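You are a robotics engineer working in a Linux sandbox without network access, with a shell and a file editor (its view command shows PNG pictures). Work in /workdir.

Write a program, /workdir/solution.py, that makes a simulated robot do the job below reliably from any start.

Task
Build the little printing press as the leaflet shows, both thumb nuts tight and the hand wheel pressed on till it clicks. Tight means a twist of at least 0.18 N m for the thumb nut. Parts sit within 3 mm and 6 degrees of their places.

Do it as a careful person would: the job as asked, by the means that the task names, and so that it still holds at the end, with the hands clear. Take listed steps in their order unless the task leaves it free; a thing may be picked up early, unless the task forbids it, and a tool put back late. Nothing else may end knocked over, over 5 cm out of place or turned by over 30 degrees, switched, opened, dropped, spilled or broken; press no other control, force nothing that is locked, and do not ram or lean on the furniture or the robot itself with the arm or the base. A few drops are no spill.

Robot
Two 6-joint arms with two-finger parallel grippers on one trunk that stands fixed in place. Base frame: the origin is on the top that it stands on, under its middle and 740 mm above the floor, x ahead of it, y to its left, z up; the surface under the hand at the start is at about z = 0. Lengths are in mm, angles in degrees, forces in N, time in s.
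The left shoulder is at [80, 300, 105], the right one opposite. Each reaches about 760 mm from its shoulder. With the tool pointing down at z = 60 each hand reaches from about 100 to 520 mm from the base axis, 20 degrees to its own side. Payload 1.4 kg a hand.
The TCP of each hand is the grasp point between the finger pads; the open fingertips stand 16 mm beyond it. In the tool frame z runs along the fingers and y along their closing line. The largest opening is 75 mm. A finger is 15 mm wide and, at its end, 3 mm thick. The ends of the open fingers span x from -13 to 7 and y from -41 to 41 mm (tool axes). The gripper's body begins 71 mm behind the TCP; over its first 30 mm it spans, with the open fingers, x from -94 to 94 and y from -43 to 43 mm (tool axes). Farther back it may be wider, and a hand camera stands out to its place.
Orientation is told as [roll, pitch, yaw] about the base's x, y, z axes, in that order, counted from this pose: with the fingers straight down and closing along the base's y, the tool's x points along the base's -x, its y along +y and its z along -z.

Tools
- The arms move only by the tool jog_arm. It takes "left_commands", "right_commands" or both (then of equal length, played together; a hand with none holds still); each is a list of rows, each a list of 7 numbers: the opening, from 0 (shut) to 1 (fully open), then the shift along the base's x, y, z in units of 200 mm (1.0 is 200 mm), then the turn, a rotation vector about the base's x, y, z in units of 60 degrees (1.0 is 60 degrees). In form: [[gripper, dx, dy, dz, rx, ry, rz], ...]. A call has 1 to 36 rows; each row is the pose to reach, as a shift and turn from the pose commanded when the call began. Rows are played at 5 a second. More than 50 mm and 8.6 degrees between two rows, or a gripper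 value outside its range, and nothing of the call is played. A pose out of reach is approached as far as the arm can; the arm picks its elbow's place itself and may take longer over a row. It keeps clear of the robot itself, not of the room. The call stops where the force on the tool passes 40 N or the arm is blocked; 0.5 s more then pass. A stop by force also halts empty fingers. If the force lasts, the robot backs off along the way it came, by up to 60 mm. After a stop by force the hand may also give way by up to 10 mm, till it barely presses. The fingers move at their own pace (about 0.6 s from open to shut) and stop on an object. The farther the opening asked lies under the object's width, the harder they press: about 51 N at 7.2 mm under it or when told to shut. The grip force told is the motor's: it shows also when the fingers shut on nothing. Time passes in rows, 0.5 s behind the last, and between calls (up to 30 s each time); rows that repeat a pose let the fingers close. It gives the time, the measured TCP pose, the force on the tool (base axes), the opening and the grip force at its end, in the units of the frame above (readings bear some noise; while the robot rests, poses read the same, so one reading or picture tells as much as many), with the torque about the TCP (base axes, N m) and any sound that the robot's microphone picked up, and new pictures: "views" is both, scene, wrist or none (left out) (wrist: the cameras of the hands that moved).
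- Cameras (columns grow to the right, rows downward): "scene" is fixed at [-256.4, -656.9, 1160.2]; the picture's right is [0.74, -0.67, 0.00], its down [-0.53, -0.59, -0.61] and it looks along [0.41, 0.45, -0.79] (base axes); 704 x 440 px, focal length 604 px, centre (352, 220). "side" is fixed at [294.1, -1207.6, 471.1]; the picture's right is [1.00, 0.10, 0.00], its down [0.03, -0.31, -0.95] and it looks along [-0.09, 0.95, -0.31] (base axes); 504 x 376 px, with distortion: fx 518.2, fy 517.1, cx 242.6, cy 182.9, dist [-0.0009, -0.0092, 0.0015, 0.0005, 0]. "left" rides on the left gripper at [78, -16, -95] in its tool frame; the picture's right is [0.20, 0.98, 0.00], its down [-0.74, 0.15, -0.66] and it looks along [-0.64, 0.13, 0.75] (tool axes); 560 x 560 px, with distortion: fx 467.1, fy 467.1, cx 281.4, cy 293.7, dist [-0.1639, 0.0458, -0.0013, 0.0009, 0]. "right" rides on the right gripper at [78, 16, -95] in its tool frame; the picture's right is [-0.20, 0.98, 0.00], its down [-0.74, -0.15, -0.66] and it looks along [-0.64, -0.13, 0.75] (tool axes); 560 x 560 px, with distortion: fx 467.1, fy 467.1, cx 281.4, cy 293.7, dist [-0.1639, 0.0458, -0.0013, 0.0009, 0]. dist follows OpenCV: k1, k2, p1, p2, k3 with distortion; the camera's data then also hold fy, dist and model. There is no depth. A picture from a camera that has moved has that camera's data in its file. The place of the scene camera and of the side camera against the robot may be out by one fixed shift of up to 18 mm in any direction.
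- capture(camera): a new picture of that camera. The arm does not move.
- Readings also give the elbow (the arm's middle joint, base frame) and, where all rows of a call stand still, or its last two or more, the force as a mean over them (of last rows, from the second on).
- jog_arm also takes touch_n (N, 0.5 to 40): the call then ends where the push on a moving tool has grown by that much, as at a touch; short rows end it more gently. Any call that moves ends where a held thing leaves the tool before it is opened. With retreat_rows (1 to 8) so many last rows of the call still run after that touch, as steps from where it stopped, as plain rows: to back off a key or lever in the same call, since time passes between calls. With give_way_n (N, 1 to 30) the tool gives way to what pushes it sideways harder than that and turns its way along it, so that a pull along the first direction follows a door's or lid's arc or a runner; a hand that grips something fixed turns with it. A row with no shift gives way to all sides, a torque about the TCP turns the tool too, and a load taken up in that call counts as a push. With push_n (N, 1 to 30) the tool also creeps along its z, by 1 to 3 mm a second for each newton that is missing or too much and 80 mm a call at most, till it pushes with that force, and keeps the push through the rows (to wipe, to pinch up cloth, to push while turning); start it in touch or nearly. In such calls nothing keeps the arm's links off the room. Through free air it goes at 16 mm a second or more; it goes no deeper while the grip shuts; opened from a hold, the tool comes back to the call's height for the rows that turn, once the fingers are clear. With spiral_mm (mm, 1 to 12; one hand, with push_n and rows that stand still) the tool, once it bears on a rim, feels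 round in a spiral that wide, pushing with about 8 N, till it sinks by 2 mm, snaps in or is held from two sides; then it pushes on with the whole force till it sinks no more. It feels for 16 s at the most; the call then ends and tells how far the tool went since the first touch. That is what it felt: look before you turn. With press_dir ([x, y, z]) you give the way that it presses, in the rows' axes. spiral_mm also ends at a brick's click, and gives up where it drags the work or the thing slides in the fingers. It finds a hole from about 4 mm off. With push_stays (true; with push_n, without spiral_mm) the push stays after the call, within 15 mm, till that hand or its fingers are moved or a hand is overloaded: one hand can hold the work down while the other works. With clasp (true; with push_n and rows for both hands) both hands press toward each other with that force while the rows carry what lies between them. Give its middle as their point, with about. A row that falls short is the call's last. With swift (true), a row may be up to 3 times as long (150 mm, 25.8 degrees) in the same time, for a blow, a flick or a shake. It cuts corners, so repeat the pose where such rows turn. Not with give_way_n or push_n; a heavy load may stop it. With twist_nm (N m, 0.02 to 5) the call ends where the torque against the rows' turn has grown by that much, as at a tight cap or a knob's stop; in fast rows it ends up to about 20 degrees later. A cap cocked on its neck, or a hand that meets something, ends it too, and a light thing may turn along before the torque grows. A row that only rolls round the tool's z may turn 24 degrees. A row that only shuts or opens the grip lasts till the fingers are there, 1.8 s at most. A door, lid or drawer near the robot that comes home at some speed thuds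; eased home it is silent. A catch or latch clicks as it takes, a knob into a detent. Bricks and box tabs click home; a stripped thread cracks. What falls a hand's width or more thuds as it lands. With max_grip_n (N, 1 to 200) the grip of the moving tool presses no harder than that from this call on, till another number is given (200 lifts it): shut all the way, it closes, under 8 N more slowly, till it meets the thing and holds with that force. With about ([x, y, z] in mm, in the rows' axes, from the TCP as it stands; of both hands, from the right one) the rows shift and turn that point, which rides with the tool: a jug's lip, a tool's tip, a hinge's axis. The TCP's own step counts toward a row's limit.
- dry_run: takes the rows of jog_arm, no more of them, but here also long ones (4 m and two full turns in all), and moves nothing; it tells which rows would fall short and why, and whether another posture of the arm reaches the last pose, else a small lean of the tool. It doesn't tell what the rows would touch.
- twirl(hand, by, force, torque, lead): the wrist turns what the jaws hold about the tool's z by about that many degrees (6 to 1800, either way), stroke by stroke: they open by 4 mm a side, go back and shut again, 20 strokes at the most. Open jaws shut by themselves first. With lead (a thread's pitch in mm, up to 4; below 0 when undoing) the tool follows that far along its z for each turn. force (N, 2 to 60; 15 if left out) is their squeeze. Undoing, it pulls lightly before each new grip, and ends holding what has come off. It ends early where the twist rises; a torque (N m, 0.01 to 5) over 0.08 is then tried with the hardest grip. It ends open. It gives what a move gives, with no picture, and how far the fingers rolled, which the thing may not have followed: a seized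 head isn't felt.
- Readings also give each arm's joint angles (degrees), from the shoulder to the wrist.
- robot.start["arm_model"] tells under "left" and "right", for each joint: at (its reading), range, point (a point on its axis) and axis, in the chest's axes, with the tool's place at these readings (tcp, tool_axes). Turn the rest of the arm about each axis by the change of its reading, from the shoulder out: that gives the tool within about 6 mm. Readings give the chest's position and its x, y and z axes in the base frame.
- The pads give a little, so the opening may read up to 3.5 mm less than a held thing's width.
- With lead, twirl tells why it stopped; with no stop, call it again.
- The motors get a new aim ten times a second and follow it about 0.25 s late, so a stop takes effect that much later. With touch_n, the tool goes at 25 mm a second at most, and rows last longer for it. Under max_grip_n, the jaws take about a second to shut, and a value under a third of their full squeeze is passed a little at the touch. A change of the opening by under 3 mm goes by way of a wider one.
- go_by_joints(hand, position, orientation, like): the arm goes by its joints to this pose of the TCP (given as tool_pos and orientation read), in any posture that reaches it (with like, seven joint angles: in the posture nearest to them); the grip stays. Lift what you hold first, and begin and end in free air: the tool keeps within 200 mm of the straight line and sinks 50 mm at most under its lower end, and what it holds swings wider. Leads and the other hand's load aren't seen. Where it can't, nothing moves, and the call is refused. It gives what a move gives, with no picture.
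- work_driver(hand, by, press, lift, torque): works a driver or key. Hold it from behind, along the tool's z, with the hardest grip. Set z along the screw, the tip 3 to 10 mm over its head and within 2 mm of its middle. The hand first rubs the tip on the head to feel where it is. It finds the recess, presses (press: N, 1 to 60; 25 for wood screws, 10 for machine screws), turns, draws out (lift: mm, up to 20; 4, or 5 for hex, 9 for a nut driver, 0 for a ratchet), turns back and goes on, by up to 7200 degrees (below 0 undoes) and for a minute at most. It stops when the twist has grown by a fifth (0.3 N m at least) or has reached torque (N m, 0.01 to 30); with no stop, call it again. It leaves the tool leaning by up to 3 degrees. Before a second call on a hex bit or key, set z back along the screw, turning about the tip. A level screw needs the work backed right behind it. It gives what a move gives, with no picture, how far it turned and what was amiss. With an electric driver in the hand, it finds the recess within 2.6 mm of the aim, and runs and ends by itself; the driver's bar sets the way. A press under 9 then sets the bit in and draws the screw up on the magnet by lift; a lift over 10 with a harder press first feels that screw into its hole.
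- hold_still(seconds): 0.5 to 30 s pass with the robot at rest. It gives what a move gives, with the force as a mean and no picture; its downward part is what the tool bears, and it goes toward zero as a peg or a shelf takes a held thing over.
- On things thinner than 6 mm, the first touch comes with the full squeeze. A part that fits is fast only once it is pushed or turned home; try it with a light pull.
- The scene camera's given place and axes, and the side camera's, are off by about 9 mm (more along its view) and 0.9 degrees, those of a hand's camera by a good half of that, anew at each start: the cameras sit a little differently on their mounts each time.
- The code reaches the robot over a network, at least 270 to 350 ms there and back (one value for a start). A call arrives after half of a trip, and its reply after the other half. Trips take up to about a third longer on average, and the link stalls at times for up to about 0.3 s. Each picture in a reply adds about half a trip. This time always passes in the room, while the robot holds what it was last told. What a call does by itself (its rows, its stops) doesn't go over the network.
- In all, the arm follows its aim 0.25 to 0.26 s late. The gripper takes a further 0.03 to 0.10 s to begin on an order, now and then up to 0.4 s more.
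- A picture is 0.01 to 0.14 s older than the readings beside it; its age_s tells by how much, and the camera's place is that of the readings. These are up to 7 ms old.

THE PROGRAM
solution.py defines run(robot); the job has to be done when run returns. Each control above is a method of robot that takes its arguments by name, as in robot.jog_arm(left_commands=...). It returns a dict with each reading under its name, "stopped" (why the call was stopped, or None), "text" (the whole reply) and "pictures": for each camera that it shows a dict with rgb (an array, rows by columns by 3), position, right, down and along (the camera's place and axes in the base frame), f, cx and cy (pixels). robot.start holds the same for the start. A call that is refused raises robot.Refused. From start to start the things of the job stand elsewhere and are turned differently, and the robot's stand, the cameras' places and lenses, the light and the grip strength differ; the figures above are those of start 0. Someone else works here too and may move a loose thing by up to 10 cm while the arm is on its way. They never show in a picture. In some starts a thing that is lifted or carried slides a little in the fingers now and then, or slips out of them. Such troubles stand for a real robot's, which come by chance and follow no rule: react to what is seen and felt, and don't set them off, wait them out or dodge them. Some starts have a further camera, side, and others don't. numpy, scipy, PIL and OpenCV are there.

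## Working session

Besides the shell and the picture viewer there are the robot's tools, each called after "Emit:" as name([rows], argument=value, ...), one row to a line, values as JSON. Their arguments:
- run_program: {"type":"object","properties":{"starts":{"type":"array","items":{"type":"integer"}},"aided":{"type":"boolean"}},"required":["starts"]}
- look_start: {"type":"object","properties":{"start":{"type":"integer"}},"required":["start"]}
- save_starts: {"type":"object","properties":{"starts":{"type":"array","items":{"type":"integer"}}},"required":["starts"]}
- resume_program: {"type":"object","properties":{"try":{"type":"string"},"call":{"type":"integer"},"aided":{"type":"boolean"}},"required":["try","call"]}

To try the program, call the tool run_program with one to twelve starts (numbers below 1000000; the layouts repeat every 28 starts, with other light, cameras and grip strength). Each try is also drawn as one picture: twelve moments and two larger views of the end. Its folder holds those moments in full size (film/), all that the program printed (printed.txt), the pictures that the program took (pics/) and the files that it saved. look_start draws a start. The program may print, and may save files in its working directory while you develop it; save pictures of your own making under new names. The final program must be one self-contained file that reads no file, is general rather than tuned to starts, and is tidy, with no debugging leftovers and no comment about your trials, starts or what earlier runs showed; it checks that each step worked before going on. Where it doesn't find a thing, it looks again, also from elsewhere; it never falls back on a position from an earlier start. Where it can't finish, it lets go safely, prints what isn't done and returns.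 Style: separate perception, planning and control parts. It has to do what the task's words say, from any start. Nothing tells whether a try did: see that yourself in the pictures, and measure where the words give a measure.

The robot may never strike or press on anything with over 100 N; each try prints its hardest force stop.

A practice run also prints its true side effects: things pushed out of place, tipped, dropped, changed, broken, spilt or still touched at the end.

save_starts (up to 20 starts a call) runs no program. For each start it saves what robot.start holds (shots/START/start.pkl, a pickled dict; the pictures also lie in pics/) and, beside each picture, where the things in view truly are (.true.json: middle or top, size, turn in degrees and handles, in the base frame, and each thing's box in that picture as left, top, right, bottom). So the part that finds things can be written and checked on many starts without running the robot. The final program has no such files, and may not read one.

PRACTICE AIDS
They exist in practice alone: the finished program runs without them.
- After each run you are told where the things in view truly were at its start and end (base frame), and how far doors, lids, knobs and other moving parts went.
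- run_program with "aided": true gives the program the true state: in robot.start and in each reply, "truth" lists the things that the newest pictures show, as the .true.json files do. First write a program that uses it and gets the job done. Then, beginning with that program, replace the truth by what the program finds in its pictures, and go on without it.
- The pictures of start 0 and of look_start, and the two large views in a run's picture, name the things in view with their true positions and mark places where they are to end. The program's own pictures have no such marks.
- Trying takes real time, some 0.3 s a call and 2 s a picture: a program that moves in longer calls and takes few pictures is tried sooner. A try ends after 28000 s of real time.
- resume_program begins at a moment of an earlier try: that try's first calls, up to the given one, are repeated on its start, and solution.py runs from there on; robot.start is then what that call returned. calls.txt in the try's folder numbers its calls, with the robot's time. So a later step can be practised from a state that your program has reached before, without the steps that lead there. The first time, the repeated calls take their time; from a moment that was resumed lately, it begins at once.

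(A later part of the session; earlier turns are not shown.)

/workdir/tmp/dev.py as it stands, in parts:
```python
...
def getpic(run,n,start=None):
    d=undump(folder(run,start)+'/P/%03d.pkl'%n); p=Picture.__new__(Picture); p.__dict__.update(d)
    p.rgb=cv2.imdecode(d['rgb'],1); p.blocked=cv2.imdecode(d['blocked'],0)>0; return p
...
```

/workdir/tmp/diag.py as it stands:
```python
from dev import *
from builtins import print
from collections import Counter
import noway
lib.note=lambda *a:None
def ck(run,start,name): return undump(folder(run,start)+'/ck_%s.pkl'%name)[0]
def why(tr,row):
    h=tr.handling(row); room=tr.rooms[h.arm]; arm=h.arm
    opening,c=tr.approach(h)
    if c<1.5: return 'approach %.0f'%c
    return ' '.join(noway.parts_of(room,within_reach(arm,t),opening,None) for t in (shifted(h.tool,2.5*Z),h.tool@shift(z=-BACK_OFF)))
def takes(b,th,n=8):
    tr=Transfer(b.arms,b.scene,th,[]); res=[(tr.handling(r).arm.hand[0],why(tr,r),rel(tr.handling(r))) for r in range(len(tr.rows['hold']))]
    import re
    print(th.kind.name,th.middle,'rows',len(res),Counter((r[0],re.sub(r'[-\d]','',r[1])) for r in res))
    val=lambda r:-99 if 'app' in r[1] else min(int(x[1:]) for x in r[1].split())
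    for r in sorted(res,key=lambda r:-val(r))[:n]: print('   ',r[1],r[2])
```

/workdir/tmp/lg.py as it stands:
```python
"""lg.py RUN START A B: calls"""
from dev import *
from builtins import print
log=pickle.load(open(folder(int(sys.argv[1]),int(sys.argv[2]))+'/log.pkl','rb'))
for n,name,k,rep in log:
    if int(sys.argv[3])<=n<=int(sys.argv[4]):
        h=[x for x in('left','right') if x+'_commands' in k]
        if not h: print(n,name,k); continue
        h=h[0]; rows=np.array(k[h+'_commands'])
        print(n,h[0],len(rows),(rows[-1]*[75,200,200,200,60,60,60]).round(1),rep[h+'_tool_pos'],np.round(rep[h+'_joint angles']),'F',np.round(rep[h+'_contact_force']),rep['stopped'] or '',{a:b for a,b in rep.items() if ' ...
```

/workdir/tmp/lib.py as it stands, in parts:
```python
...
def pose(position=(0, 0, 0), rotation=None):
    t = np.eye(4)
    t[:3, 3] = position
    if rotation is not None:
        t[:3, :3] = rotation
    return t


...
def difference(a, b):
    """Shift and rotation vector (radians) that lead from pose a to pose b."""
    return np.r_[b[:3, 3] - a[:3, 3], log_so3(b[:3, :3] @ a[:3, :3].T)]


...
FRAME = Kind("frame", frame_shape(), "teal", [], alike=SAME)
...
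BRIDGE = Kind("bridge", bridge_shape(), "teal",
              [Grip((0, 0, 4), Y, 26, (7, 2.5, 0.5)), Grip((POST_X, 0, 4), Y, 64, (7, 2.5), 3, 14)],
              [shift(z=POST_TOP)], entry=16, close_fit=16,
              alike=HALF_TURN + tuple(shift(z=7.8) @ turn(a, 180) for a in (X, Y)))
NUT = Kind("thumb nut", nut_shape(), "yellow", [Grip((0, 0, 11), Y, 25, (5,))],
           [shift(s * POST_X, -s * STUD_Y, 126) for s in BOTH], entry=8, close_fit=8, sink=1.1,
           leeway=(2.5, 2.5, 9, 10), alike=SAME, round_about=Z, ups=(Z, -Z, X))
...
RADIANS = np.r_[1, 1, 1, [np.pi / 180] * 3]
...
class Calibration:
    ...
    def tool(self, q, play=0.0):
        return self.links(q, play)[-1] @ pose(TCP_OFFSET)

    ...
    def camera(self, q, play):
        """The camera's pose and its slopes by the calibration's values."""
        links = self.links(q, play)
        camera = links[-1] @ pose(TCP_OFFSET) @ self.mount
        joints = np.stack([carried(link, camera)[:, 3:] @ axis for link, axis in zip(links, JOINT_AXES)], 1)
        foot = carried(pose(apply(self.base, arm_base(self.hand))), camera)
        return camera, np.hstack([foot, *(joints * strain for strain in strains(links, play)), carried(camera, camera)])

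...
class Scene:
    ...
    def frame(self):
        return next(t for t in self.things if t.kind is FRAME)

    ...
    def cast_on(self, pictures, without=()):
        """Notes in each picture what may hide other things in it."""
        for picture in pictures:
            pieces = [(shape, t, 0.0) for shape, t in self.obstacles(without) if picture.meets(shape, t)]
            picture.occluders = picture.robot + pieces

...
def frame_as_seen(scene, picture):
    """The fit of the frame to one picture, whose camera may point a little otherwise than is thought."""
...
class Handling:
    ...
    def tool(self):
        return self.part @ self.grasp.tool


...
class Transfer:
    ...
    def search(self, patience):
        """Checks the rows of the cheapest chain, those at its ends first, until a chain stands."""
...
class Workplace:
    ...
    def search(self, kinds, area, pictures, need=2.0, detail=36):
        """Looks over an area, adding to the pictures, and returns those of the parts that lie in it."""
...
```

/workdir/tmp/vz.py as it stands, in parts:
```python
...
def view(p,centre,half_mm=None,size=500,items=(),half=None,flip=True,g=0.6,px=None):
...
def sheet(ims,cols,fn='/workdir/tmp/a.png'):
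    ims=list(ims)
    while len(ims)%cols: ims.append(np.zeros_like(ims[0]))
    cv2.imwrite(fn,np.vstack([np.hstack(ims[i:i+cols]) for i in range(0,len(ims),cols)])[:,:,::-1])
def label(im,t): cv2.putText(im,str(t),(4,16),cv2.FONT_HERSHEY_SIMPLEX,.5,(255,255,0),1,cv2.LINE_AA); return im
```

View /workdir/tmp/a.png

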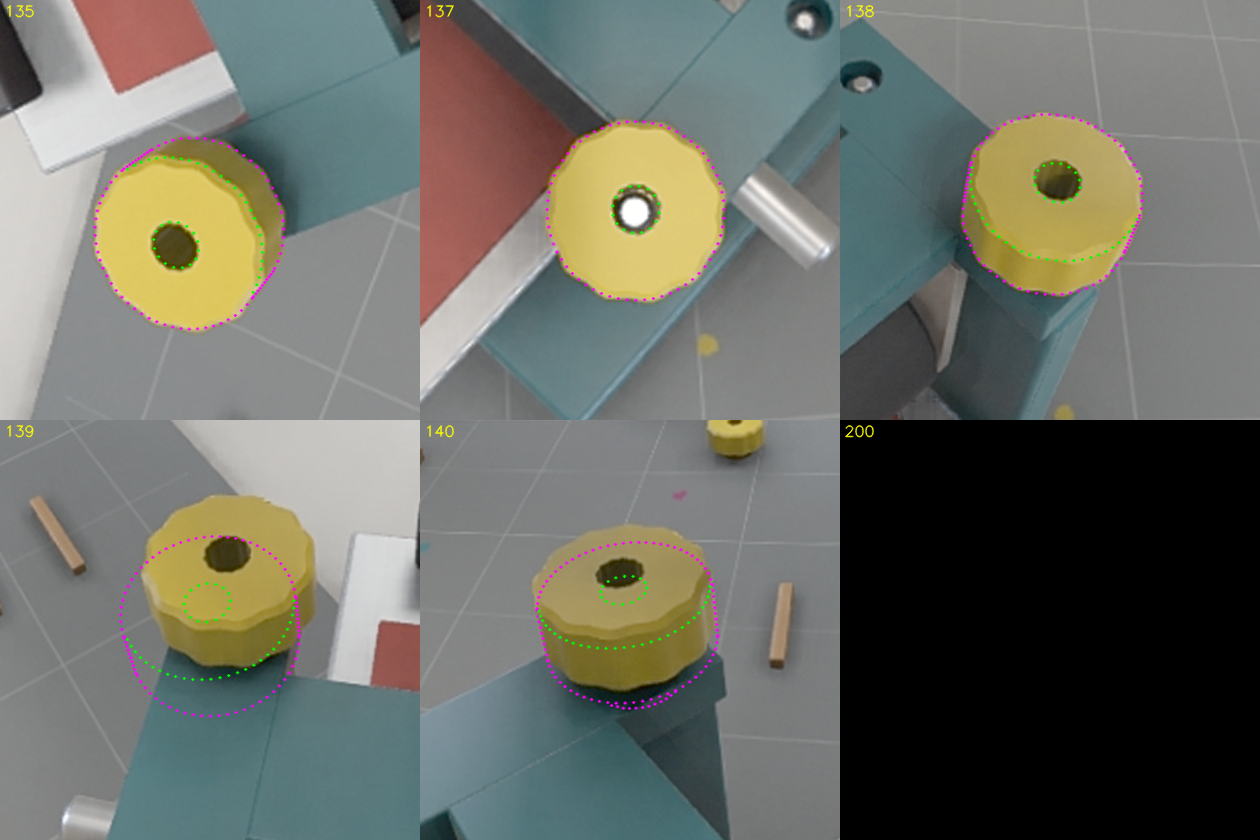

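```bash
cd /workdir; export OMP_NUM_THREADS=1; tail -6 dev.txt | cut -c1-200; rm dev.txt; cat > tmp/v2.py <<'E'
from diag import *
from vz import *
from builtins import print
b=ck(31,133,'bridge0'); ims=[]; fr=b.scene.frame.pose
for n in (137,138,139,140):
    p=getpic(31,n,133); arm=b.arms[0] if p.hand=='left' else b.arms[1]
    stored=p.pose.copy(); p.pose=p.tool@arm.calibration.mount; cam=arm.calibration.camera(p.q,p.play)[0]
    b.scene.cast_on([p],[t for t in b.scene.things if t.kind is NUT])
    f=frame_as_seen(b.scene,p)
    print(n,p.hand,np.degrees(p.q).round(),'stored-orig',(difference(p.pose,stored)/RADIANS).round(1),'model',(difference(p.pose,cam)/RADIANS).round(1),'grid',p.sighting and (difference(p.pose,p.sighting.pose)/RADIANS).round(1),'frame %.2f %d'%(f.score,f.support),(difference(fr,f.pose)/RADIANS).round(1))
    seat=min(NUT.seats,key=lambda s:(fr@s)[1,3])
    ims.append(label(view(p,None,size=560,half=280,px=(280,280),items=[(FRAME.shape,fr),(BRIDGE.shape,fr@BRIDGE.seats[0]),(NUT.shape,fr@seat)]),n))
sheet(ims,2)
E
python3 tmp/v2.py; sed -n '/BEGIN thumb0/,/could not/p' runs/031_start133/dev.txt | grep " turn " | tail -5
```

```text
[0 1/0s] PRINT 135 left frame 0.64 142 [ 0.   0.2 -0.   0.1 -0.   0.1] nut 0.76 128 [ 0.6  0.8  8.2 -1.9  0.3  0.5] dist 179.0 paint 0.9170977473258972
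[0 1/0s] PRINT 137 left frame 0.82 127 [ 0.2  0.1 -0.1 -0.  -0.  -0.1] nut 0.83 80 [ 0.5 -0.6  3.4  0.3  0.2  0.1] dist 185.0 paint 0.9087521433830261
[0 1/0s] PRINT 138 left frame 0.68 97 [ 0.1  0.2  0.  -0.  -0.  -0. ] nut 0.76 130 [-1.2  0.3  1.6 -0.7 -0.8 -0.8] dist 149.0 paint 0.9039883017539978
[0 2/1s] PRINT 139 left frame 0.47 29 [ 0.   0.2 -0.  -0.  -0.   0.1] nut 0.26 128 [ 0.1  1.1  0.9 -0.1  0.4 -0.3] dist 146.0 paint 0.6003949046134949
[0 2/1s] PRINT 140 left frame 0.62 40 [ 0.   0.1 -0.4  0.   0.   0.1] nut 0.38 140 [-1.3  3.1  2.5  1.4  0.8  0.1] dist 150.0 paint 0.7666158080101013
[0 3/2s] PRINT 200 right frame 0.00 0 [ 0.  0.  0.  0.  0. -0.] nut 0.00 0 [ 0.  0.  0.  0.  0. -0.] dist 346.0 paint 0.0
137 left [-15. -19. 112.  79.  25. -95.] stored-orig [ 0.4 -0.5  0.5  0.1  0.1  0.1] model [-0.1  0.2  0.3  0.   0.  -0. ] grid [-0.5 -0.1  0.   0.  -0.1  0. ] frame 0.81 126 [ 0.1  0.2 -0.5 -0.  -0.1 -0.2]
138 left [-34.  -3.  97.  75.   7. -23.] stored-orig [-0.8  0.1 -0.8 -0.1 -0.2  0.2] model [-0.3  0.2  0.4  0.   0.  -0.1] grid [-0.1  0.1  0.  -0.  -0.   0. ] frame 0.67 98 [ 0.2  0.1  0.3  0.   0.1 -0.2]
139 left [-51.  -8. 101.  78.   9.  80.] stored-orig [-3.4 -5.7  0.3  0.   0.  -2.7] model [ 0.1  0.  -0.1  0.  -0.1  0. ] grid [ 0.5  0.1  0.3 -0.   0.1 -0. ] frame 0.50 45 [ 3.5 10.9 -0.1 -0.  -0.  -5. ]
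140 left [-47. -16. 108.  63.   6.  38.] stored-orig [-0.2  1.6  1.5 -0.7  0.1 -0. ] model [ 0.6  0.4  0.   0.2 -0.1 -0. ] grid [-0.5 -0.2  0.1 -0.  -0.   0.1] frame 0.67 36 [ 0.4  1.5 -2.4  0.8  0.   0.1]
[611 199/2409s]  p136 turn 1936.44 0.18 True [-0.1 -0.1 -0.5]
[613 199/2425s]  p136 turn 2085.35 0.18 True [-0.  -0.4  0. ]
[615 200/2438s]  p136 turn 2142.91 0.18 False [ 1.   0.4 -0.1]
[616 200/2444s]  p136 turn 2152.32 0.35 False [ 0.9  0.1 -0.1]
[618 200/2452s]  p136 turn 2156.52 0.35 False [-0.7 -0.1 -0.9]
```

View /workdir/tmp/a.png

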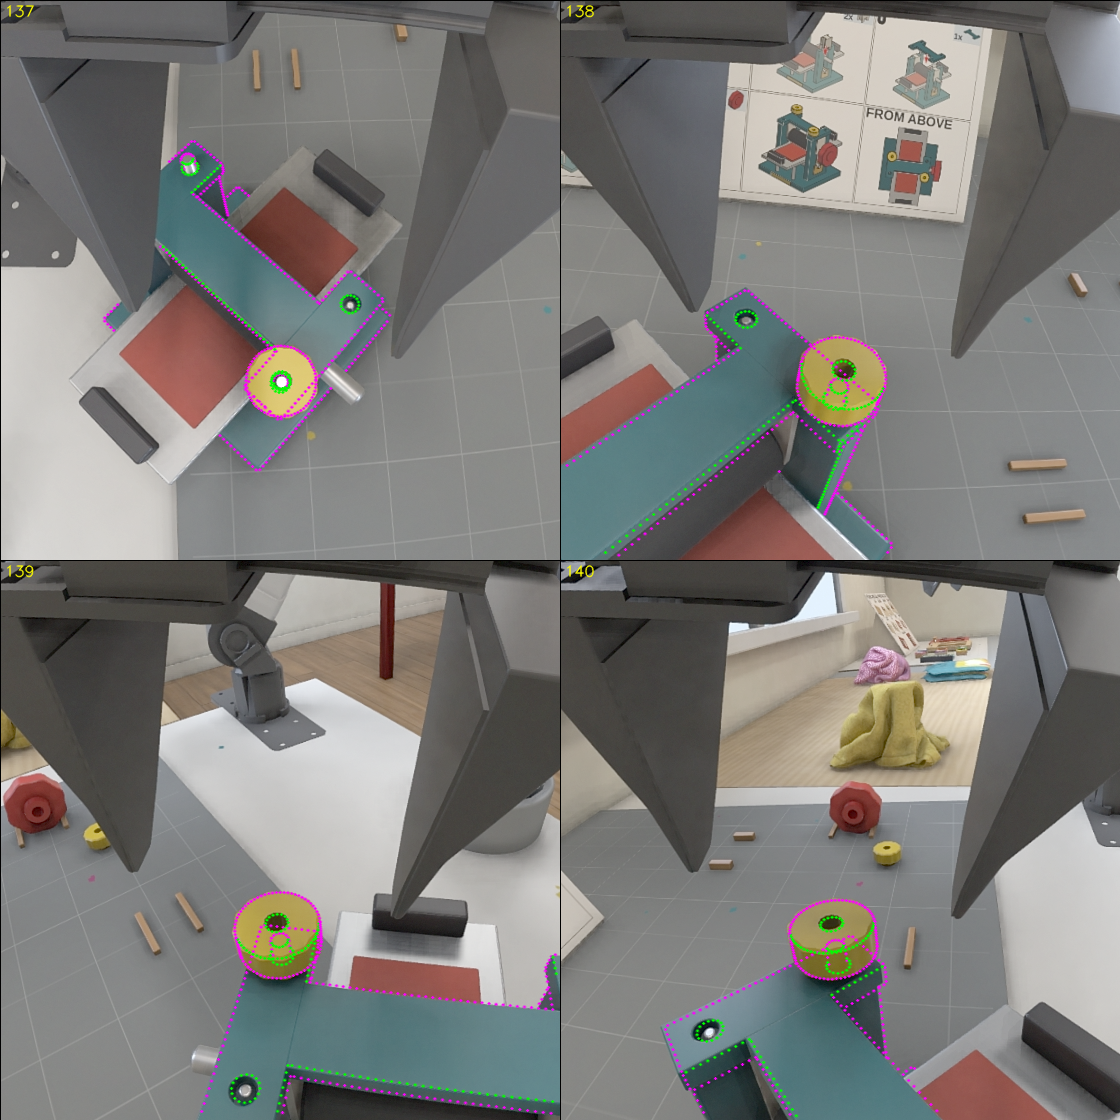

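```bash
cd /workdir; export OMP_NUM_THREADS=1; grep -B14 "!! the brass" runs/031_start134/dev.txt | cut -c1-210; echo; grep -B16 "!! the black" runs/031_start150/dev.txt | cut -c1-210; echo; grep -B9 -A8 "!! the right" runs/031_start124/dev.txt | cut -c1-210;  python3 tmp/lg.py 31 124 662 662 | cut -c1-330
```

```text
[78 90/686s]  p33 examine brass bearing 2 0.71 693 [ 0.  -0.1  0.4 -0.3 -0.2 -0.1]
[78 91/688s]  p33 plan ['l tcp[212.  -9.  28.] lean15 w19 q[-60.  13. 112.  53. -12. -86.] g[-0.  4. 21.]', 'l tcp[385. 216.  51.] lean15 w19 q[ -7.   8. 112.  46.  -3. -26.] g[-0.  4. 21.]']
[82 91/700s]  p34 pregrasp 0.77 349 [-0.2  0.4 -0.3  0.5 -0.1  0.3]
[86 91/709s]  p34 closed 18.7 19 [-1.1  0.7 -0.8  0.2 -0.   0.2]
[89 92/718s]  p35 in hand 0.77 230 [-1.6  0.6 -0.4  0.3  0.2  0.5] 18.7
[89 92/718s]  p35 plan ['l tcp[383. 215.  50.] lean15 w19 q[ -8.   8. 113.  46.  -3. -27.] g[-1.  5. 21.]']
[91 92/732s]  p36 in hand 0.78 229 [-0.1 -0.   0.1 -0.1 -0.   0.1] 18.7
[91 92/732s]  p36 frame 0.73 544 [ 0.1 -0.   0.2  0.   0.  -0. ]
[94 92/740s]  p37 in hand 0.8 230 [ 0.  -0.  -0.1  0.   0.   0.1] 18.7
[94 92/741s]  p37 frame 0.72 502 [ 0.1 -0.1  0.3  0.   0.   0. ]
[99 93/757s]  p37 tap [0. 0. 0.] 2.1 -5.5 [-0.2 -0.5  0. ]
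[100 93/768s]  p37 release 18.41 [-0.  -0.2  0. ]
[108 95/794s]  p39 examine brass bearing 2 0.61 132 [ -0.   -0.1  25.4 168.5  30.7  -0.5]
[108 95/794s]  p39 sits [ 1.9 -0.1  2.6] 171.3
[108 95/794s]   !! the brass bearing is not in its place

[321 150/1430s]  p84 examine black roller 2 0.74 364 [   0.1   -0.     0.1   -5.9    0.6 -179.7]
[321 152/1432s]  p84 plan ['l tcp[ 196. -139.   30.] lean9 w32 q[-70.  50.  54.  65.  -3.  19.] g[10.  0. -9.]', 'l tcp[250.  83.  97.] lean7 w32 q[-42.  11.  98.  62.  -3. -13.] g[10.  0. -9.]']
[325 153/1448s]  p85 pregrasp 0.63 206 [-0.1 -0.  -0.  -0.5 -0.1 -0.1]
[330 153/1456s]  p85 closed 31.0 32 [ 0.3 -0.3 -0.1 -0.1 -0.1 -0.1]
[333 153/1464s]  p86 in hand 0.62 164 [ 0.4  0.   0.1 -0.1  0.8 -0.1] 31.0
[333 153/1464s]  p86 plan ['l tcp[250.  83.  97.] lean8 w32 q[-42.  10.  99.  61.  -3. -13.] g[10. -0. -9.]']
[335 154/1475s]  p87 in hand 0.69 170 [ 0.1 -0.  -0.1 -0.1  0.1 -0. ] 31.0
[335 154/1475s]  p87 frame 0.71 179 [ 0.1  0.3  0.  -0.  -0.1  0.1]
[340 154/1484s]  p88 in hand 0.7 175 [-0.  -0.   0.1 -0.1 -0.1  0.1] 31.0
[340 154/1485s]  p88 frame 0.68 206 [ 0.2  0.4  0.2 -0.  -0.1  0.1]
[343 154/1493s]  p89 in hand 0.65 121 [-0.1 -0.  -0.3 -0.   0.6 -0.3] 31.0
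[343 155/1493s]  p89 frame 0.67 297 [ 0.1 -0.1  0.  -0.  -0.1  0.1]
[349 155/1504s]  p89 set [0. 0. 0.] 0.8 [ 0.1 -0.5  0. ]
[349 155/1504s]  p89 release 0.8 [ 0.1 -0.5  0. ]
[357 157/1531s]  p91 examine black roller 2 0.78 359 [  -0.6   -0.5    0.1  -89.4 -156.     6.4]
[357 157/1531s]  p91 sits [-19.8   0.7   0.1] 179.78
[357 157/1531s]   !! the black roller is not in its place

[642 214/2708s] DONE thumb1 [-0.4  0.1  0. ] rss 426
[642 214/2708s] CK thumb1 call 642
[642 214/2708s] BEGIN hand0
[649 218/2724s]  p135 examine hand wheel 2 0.6 388 [-0.3 -0.2 -0.3 -0.1 -0.6  0.3]
[649 219/2725s]  p135 plan ['r tcp[ 352. -238.   41.] lean30 w54 q[-12.  18. 115.  62. -28.  71.] g[19.  0.  8.]', 'r tcp[162. 164.  97.] lean30 w54 q[  92.   31.   80.   59.   26. -116.] g[19.  0.  8.]']
[652 219/2733s]  p136 pregrasp 0.9 140 [ 0.6  0.1 -0.2  0.3 -0.1  0. ]
[656 219/2737s]  p136 closed 53.8 54 [ 0.1  0.4 -0.8  0.3  0.1 -0.3]
[659 219/2743s]  p137 in hand 0.61 203 [-0.9  0.7 -0.9  0.  -0.3  0.2] 53.8
[659 220/2743s]  p137 plan ['r tcp[163. 165.  96.] lean30 w54 q[  92.   31.   80.   59.   27. -116.] g[18. -1.  7.]']
[662 221/2759s]   !! the right arm stopped: right hand out of reach, approached as far as the arm can
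[662 221/2759s] PRINT Setback with the hand wheel: the right arm stopped: right hand out of reach, approached as far as the arm can.
[669 222/2778s]  p139 examine frame 2 0.74 315 [ 0.2 -0.1 -0.4  0.1 -0.   0.3]
[669 222/2779s]  p139 plan ['r tcp[164. 163.  96.] lean34 w54 q[  91.   20.   98.   37.   22. -116.] g[18. -1.  7.]']
[673 223/2794s]  p140 in hand 0.61 203 [-0.2 -0.1  0.2  0.1 -0.1  0.1] 53.8
[673 223/2794s]  p140 frame 0.73 167 [ 1.3 -0.3 -0.2  0.1 -0.2 -0.1]
[678 224/2801s]  p141 in hand 0.62 203 [-0.   0.  -0.   0.1  0.   0.1] 53.8
[678 224/2801s]  p141 frame 0.71 183 [ 0.3  0.2  0.1  0.  -0.2 -0.1]
[684 224/2808s]  p142 in hand 0.63 203 [-0.4 -0.1  0.4  0.1  0.5  0.1] 53.8
662 r 21 [   0.   -63.6   41.9 -215.2  -36.4  -16.2   31.3] [106.5, 168.8, 271.9] [  98.   24.    0.   56.   74.  117. -109.] F [-2.  9.  6.]  {'right hand out of reach, approached as far as the arm can': 'row 13 (row 13: the arm would meet the other arm; short by 8.0 mm and 1.0 degrees)'}
```

```bash
cd /workdir; export OMP_NUM_THREADS=1; sed -n '/BEGIN thumb/,/DONE thumb1/p' runs/031_start137/dev.txt | grep -v " turn .* True" | cut -c1-190 | awk '/tap/{printf "%s %s %s %s %s|", $(NF-4),$(NF-3),$(NF-2),$(NF-1),"";next}{print}' | cut -c1-260 | head -70; python3 - <<'E'
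import re,glob,numpy as np,collections
D=collections.defaultdict(list)
for f in glob.glob('/workdir/runs/03[01]_*/dev.txt'):
    cur=None
    for l in open(f):
        m=re.search(r'BEGIN (\D+)',l)
        if m: cur=m[1]
        m=re.search(r' frame (\S+) (\d+) \[(.*?)\]',l)
        if m and cur and 'examine' not in l: D[cur].append((float(m[1]),int(m[2]),np.linalg.norm(np.array(m[3].split(),float)[:2])))
for k,v in D.items():
    v=np.array(v); lo=v[v[:,1]<60]
    print(k,len(v),'support',np.percentile(v[:,1],[0,5,50]).round(),'disp',np.percentile(v[v[:,1]>=60,2],[50,95,100]).round(1),'low:',len(lo),len(lo) and np.percentile(lo[:,2],[50,90,100]).round(1))
E
```

```text
[496 212/1992s] BEGIN thumb0
[501 213/2011s]  p122 examine thumb nut 2 0.73 232 [-0.  -0.2  0.1 -1.5 -0.8  1.4]
[501 213/2012s]  p122 plan ['l tcp[427. 154.  27.] lean19 w25 q[-21.  20. 103.  40.  -6. -20.] g[-4.  0. 21.]', 'l tcp[333.  31. 153.] lean15 w25 q[-44.  17.  78.  71.  -3. -14.] g[-4.  0. 2
[504 214/2019s]  p123 pregrasp 0.76 130 [-0.7 -0.1  0.4  0.1  0.8  0.2]
[508 214/2028s]  p123 closed 24.2 25 [-0.2 -0.  -0.8 -0.1  0.1 -0. ]
[511 214/2038s]  p124 in hand 0.66 98 [-0.2  0.1  0.3  0.   0.2 -0. ] 24.2
[511 214/2038s]  p124 plan ['l tcp[332.  31. 153.] lean15 w25 q[-44.  17.  78.  71.  -3. -14.] g[-4. -0. 22.]']
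[513 214/2048s]  p125 in hand 0.74 97 [-0.1  0.1  0.1 -0.  -0.3 -0. ] 24.2
[513 215/2048s]  p125 frame 0.78 191 [-0.2 -0.   0.2  0.   0.  -0.1]
[519 215/2060s]  p126 in hand 0.71 97 [-0.  0.  0. -0. -0.  0.] 24.2
[519 215/2060s]  p126 frame 0.77 172 [-0.2 -0.   0.1 -0.   0.  -0.1]
-0.2 [-3.9 0.8 0. |0.4 [2.6 0.1 0. |[ 1. -0.5 0. |-0.4 [-3. 1.7 0. |[ 0.9 -0.6 0. |-2.3 [-0.3 0.2 0. |[546 217/2143s]  p126 release 5.95 [0.2 1.4 0. ]
[554 219/2158s]  p128 examine thumb nut 2 0.6 232 [  -0.9    0.     5.9   -5.5    0.8 -164.5]
[554 219/2158s]  p128 sits [0.4 0.1 5.9] 3.8
[554 219/2158s]  p128 strokes left 70 15.0
[557 220/2165s]  p129 frame 0.81 200 [ 0.3  0.1  0.1 -0.1  0.   0. ]
[624 221/2470s]  p129 turn 2136.23 0.18 False [-2.  -2.4  0.3]
[627 222/2488s]  p129 turn 2154.0 0.35 False [-1.7  0.4  0.7]
[629 222/2495s]  p129 turn 2155.19 0.35 False [-1.2  0.   1.4]
[637 224/2510s]  p131 examine thumb nut 2 0.63 230 [   0.5   -0.1   -4.9   -9.2   -1.2 -165.3]
[637 224/2510s]  p131 sits [ 0.1 -0.   1. ] 2.28
[637 224/2510s] DONE thumb0 [-0.4 -0.6 -0. ] rss 413
[637 224/2510s] CK thumb0 call 637
[637 224/2510s] BEGIN thumb1
[643 227/2526s]  p133 examine thumb nut 2 0.59 230 [ 1.3  0.6  0.2  3.9 -3.8  0.8]
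[643 227/2526s]  p133 plan ['r tcp[ 220. -243.   27.] lean19 w25 q[ 32. -27. 146.  55.  20.  77.] g[-5.  0. 21.]', 'r tcp[413. -37. 152.] lean22 w25 q[ 38.  27.  64.  68.  -7. -21.] g[-5.  0
[646 227/2533s]  p134 pregrasp 0.66 139 [-0.8  0.9  1.3 -0.8 -0.6 -0.4]
[651 227/2538s]  p134 closed 24.5 25 [ 0.7 -0.2 -0.3 -0.3  0.   0.3]
[653 227/2542s]  p135 in hand 0.7 104 [-0.6 -0.2  0.1  0.6 -4.7 -0.2] 24.5
[653 228/2542s]  p135 plan ['r tcp[414. -36. 153.] lean18 w25 q[ 39.  34.  53.  76.  -6. -20.] g[-4.  0. 21.]']
[655 228/2549s]  p136 in hand 0.72 104 [-0.2 -0.1  0.4  0.1 -0.1 -0. ] 24.5
[655 228/2549s]  p136 frame 0.73 84 [-0.3  0.3 -0.2 -0.  -0.1 -0.1]
[661 228/2555s]  p137 in hand 0.68 104 [ 0.2  0.  -0.2 -0.   0.1  0. ] 24.5
[661 228/2555s]  p137 frame 0.72 91 [-0.5  0.3  0.3 -0.  -0.2  0.2]
-2.7 [-0.7 0.6 0. |-2.6 [-0. 0.4 0. |[ 0.2 -0.1 0. |0.8 [-0. -0.2 0. |0.9 [-0.6 0.3 0. |1.5 [-0.1 0.5 0. |[705 230/2670s]  p138 in hand 0.66 94 [ 0.3  0.1  0.1  0.  -3.3 -0. ] 23.7
[705 230/2670s]  p138 frame 0.81 89 [-0.4  0.2  0.2 -0.  -0.2  0.4]
1.5 [0.7 1.1 0. |1.9 [0.6 0.9 0. |1.9 [0.7 0.6 0. |2.2 [0.5 0.2 0. |[736 232/2750s]  p139 in hand 0.7 88 [-0.3  0.   0.8 -0.1 -1.6  0.1] 23.4
[736 232/2750s]  p139 frame 0.76 92 [-0.1 -0.1  0.6 -0.1 -0.2  0.2]
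0.9 [-0.3 0.8 0. |1.1 [0.3 0.2 0. |[ 0.2 -0.1 0. |2.1 [-0.2 -0.7 0. |[767 233/2853s]  p140 in hand 0.72 88 [ 0.6  0.1  1.  -0.2 -0.1  0. ] 23.3
[767 233/2853s]  p140 frame 0.77 84 [ 0.2  0.4  0.3 -0.1 -0.3  0.4]
0.6 [-2.9 -3.5 0. |0.4 [-2.9 -3.9 0. |0.8 [-2.5 -4. 0. |0.8 [-2.3 -4. 0. |[801 236/2984s]  p141 in hand 0.68 90 [ 0.4  0.1  0.7 -0.2  1.1  0. ] 23.3
[801 236/2985s]  p141 frame 0.69 73 [ 2.1  7.   2.   1.  -0.9  2.1]
0.2 [-1. -0.9 0. |0.5 [-0.8 -1.3 0. |0.5 [-0.5 -1.4 0. |0.6 [-0.5 -1.3 0. |[836 238/3110s]  p142 in hand 0.69 91 [ 0.4  0.1  0.4  0.1  0.2 -0. ] 23.3
[836 238/3111s]  p142 frame 0.76 71 [ 1.5  7.8  1.7  0.8 -0.9  2.6]
[836 238/3111s]   !! the thumb nut does not go in
[838 238/3120s]  p142 pull 23.87
[839 238/3124s]  p142 release 7.27 [-1.6 -1.9  0. ]
[847 243/3146s]  p144 examine thumb nut 2 0.59 210 [ -0.4   0.2   6.4   3.9   0.2 104.8]
[847 243/3146s]  p144 sits [-0.   0.   6.4] 3.46
[847 243/3146s]  p144 strokes left 40 30.0
[851 244/3158s]  p145 frame 0.8 14 [ 0.1  0.7  0.  -0.  -0.   0.2]
[968 246/3719s]  p145 turn 2178.74 0.18 False [-1.5 -0.9 -0.3]
[971 246/3741s]  p145 turn 2197.66 0.35 False [-0.8 -0.8 -1. ]
[973 246/3747s]  p145 turn 2198.32 0.35 False [-0.8 -0.5  0.2]
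[981 248/3763s]  p147 examine thumb nut 2 0.61 236 [  0.7  -0.4  -6.    1.4  -3.8 105.8]
[981 248/3763s]  p147 sits [-0.3  0.1  0.4] 0.1
[981 248/3763s] DONE thumb1 [-0.8 -0.5  0. ] rss 419
brass 95 support [226. 406. 532.] disp [0.2 0.6 1.2] low: 0 0
steel 69 support [202. 237. 350.] disp [0.3 1.2 1.7] low: 0 0
bed 78 support [ 81. 108. 183.] disp [0.4 1.5 3. ] low: 0 0
felt 80 support [ 83. 102. 248.] disp [0.4 1.1 1.4] low: 0 0
black 72 support [128. 140. 232.] disp [0.3 0.7 1.2] low: 0 0
white 115 support [100. 124. 233.] disp [0.4 1.  1.2] low: 0 0
bridge 62 support [ 33.  61. 126.] disp [0.4 0.8 0.9] low: 3 [0.3 0.4 0.4]
thumb 145 support [ 14.  36. 113.] disp [0.4 3.  7.9] low: 33 [0.5 1.  1.2]
hand 93 support [ 0.  4. 20.] disp [0.6 1.7 1.7] low: 66 [0.7 5.7 7. ]
```

```bash
cd /workdir; ls; wc -l src/*.py; cat build.py
```

```text
build.py
pics
runs
shots
solution.py
src
start0
tmp
   113 src/p00_geometry.py
    84 src/p10_kinematics.py
   112 src/p15_shapes.py
   240 src/p16_parts.py
   204 src/p20_camera.py
   170 src/p30_calibration.py
   118 src/p40_fitting.py
    92 src/p50_scene.py
   309 src/p55_finding.py
   256 src/p60_clearance.py
    61 src/p62_survey.py
   362 src/p65_grasps.py
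    29 src/p67_strokes.py
   219 src/p70_arm.py
   183 src/p80_eyes.py
   412 src/p85_hands.py
   173 src/p90_builder.py
  3137 total
Ctx6: Builder/Hands rewritten; tmp/full.py = instrumented full run (solution.py: full(robot[,(run,ck)])), tmp/mock1.py N smoke test.
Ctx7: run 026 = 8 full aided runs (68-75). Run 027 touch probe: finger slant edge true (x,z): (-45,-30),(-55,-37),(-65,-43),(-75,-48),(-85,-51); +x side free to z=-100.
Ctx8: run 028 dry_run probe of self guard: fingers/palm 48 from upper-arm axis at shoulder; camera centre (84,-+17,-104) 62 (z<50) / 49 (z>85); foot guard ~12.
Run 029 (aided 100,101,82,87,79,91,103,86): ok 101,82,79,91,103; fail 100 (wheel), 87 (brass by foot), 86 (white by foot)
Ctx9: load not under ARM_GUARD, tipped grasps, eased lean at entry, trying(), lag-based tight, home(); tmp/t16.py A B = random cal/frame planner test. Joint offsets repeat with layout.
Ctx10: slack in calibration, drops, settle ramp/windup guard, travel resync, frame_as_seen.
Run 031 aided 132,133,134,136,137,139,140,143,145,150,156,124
import glob,sys
parts=[open(f).read().strip('\n') for f in sorted(glob.glob('/workdir/src/p*.py'))]
txt='\n\n\n'.join(parts)+'\n'
open('/workdir/tmp/lib.py','w').write(txt)
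if len(sys.argv)>1: open('/workdir/solution.py','w').write(txt)
```

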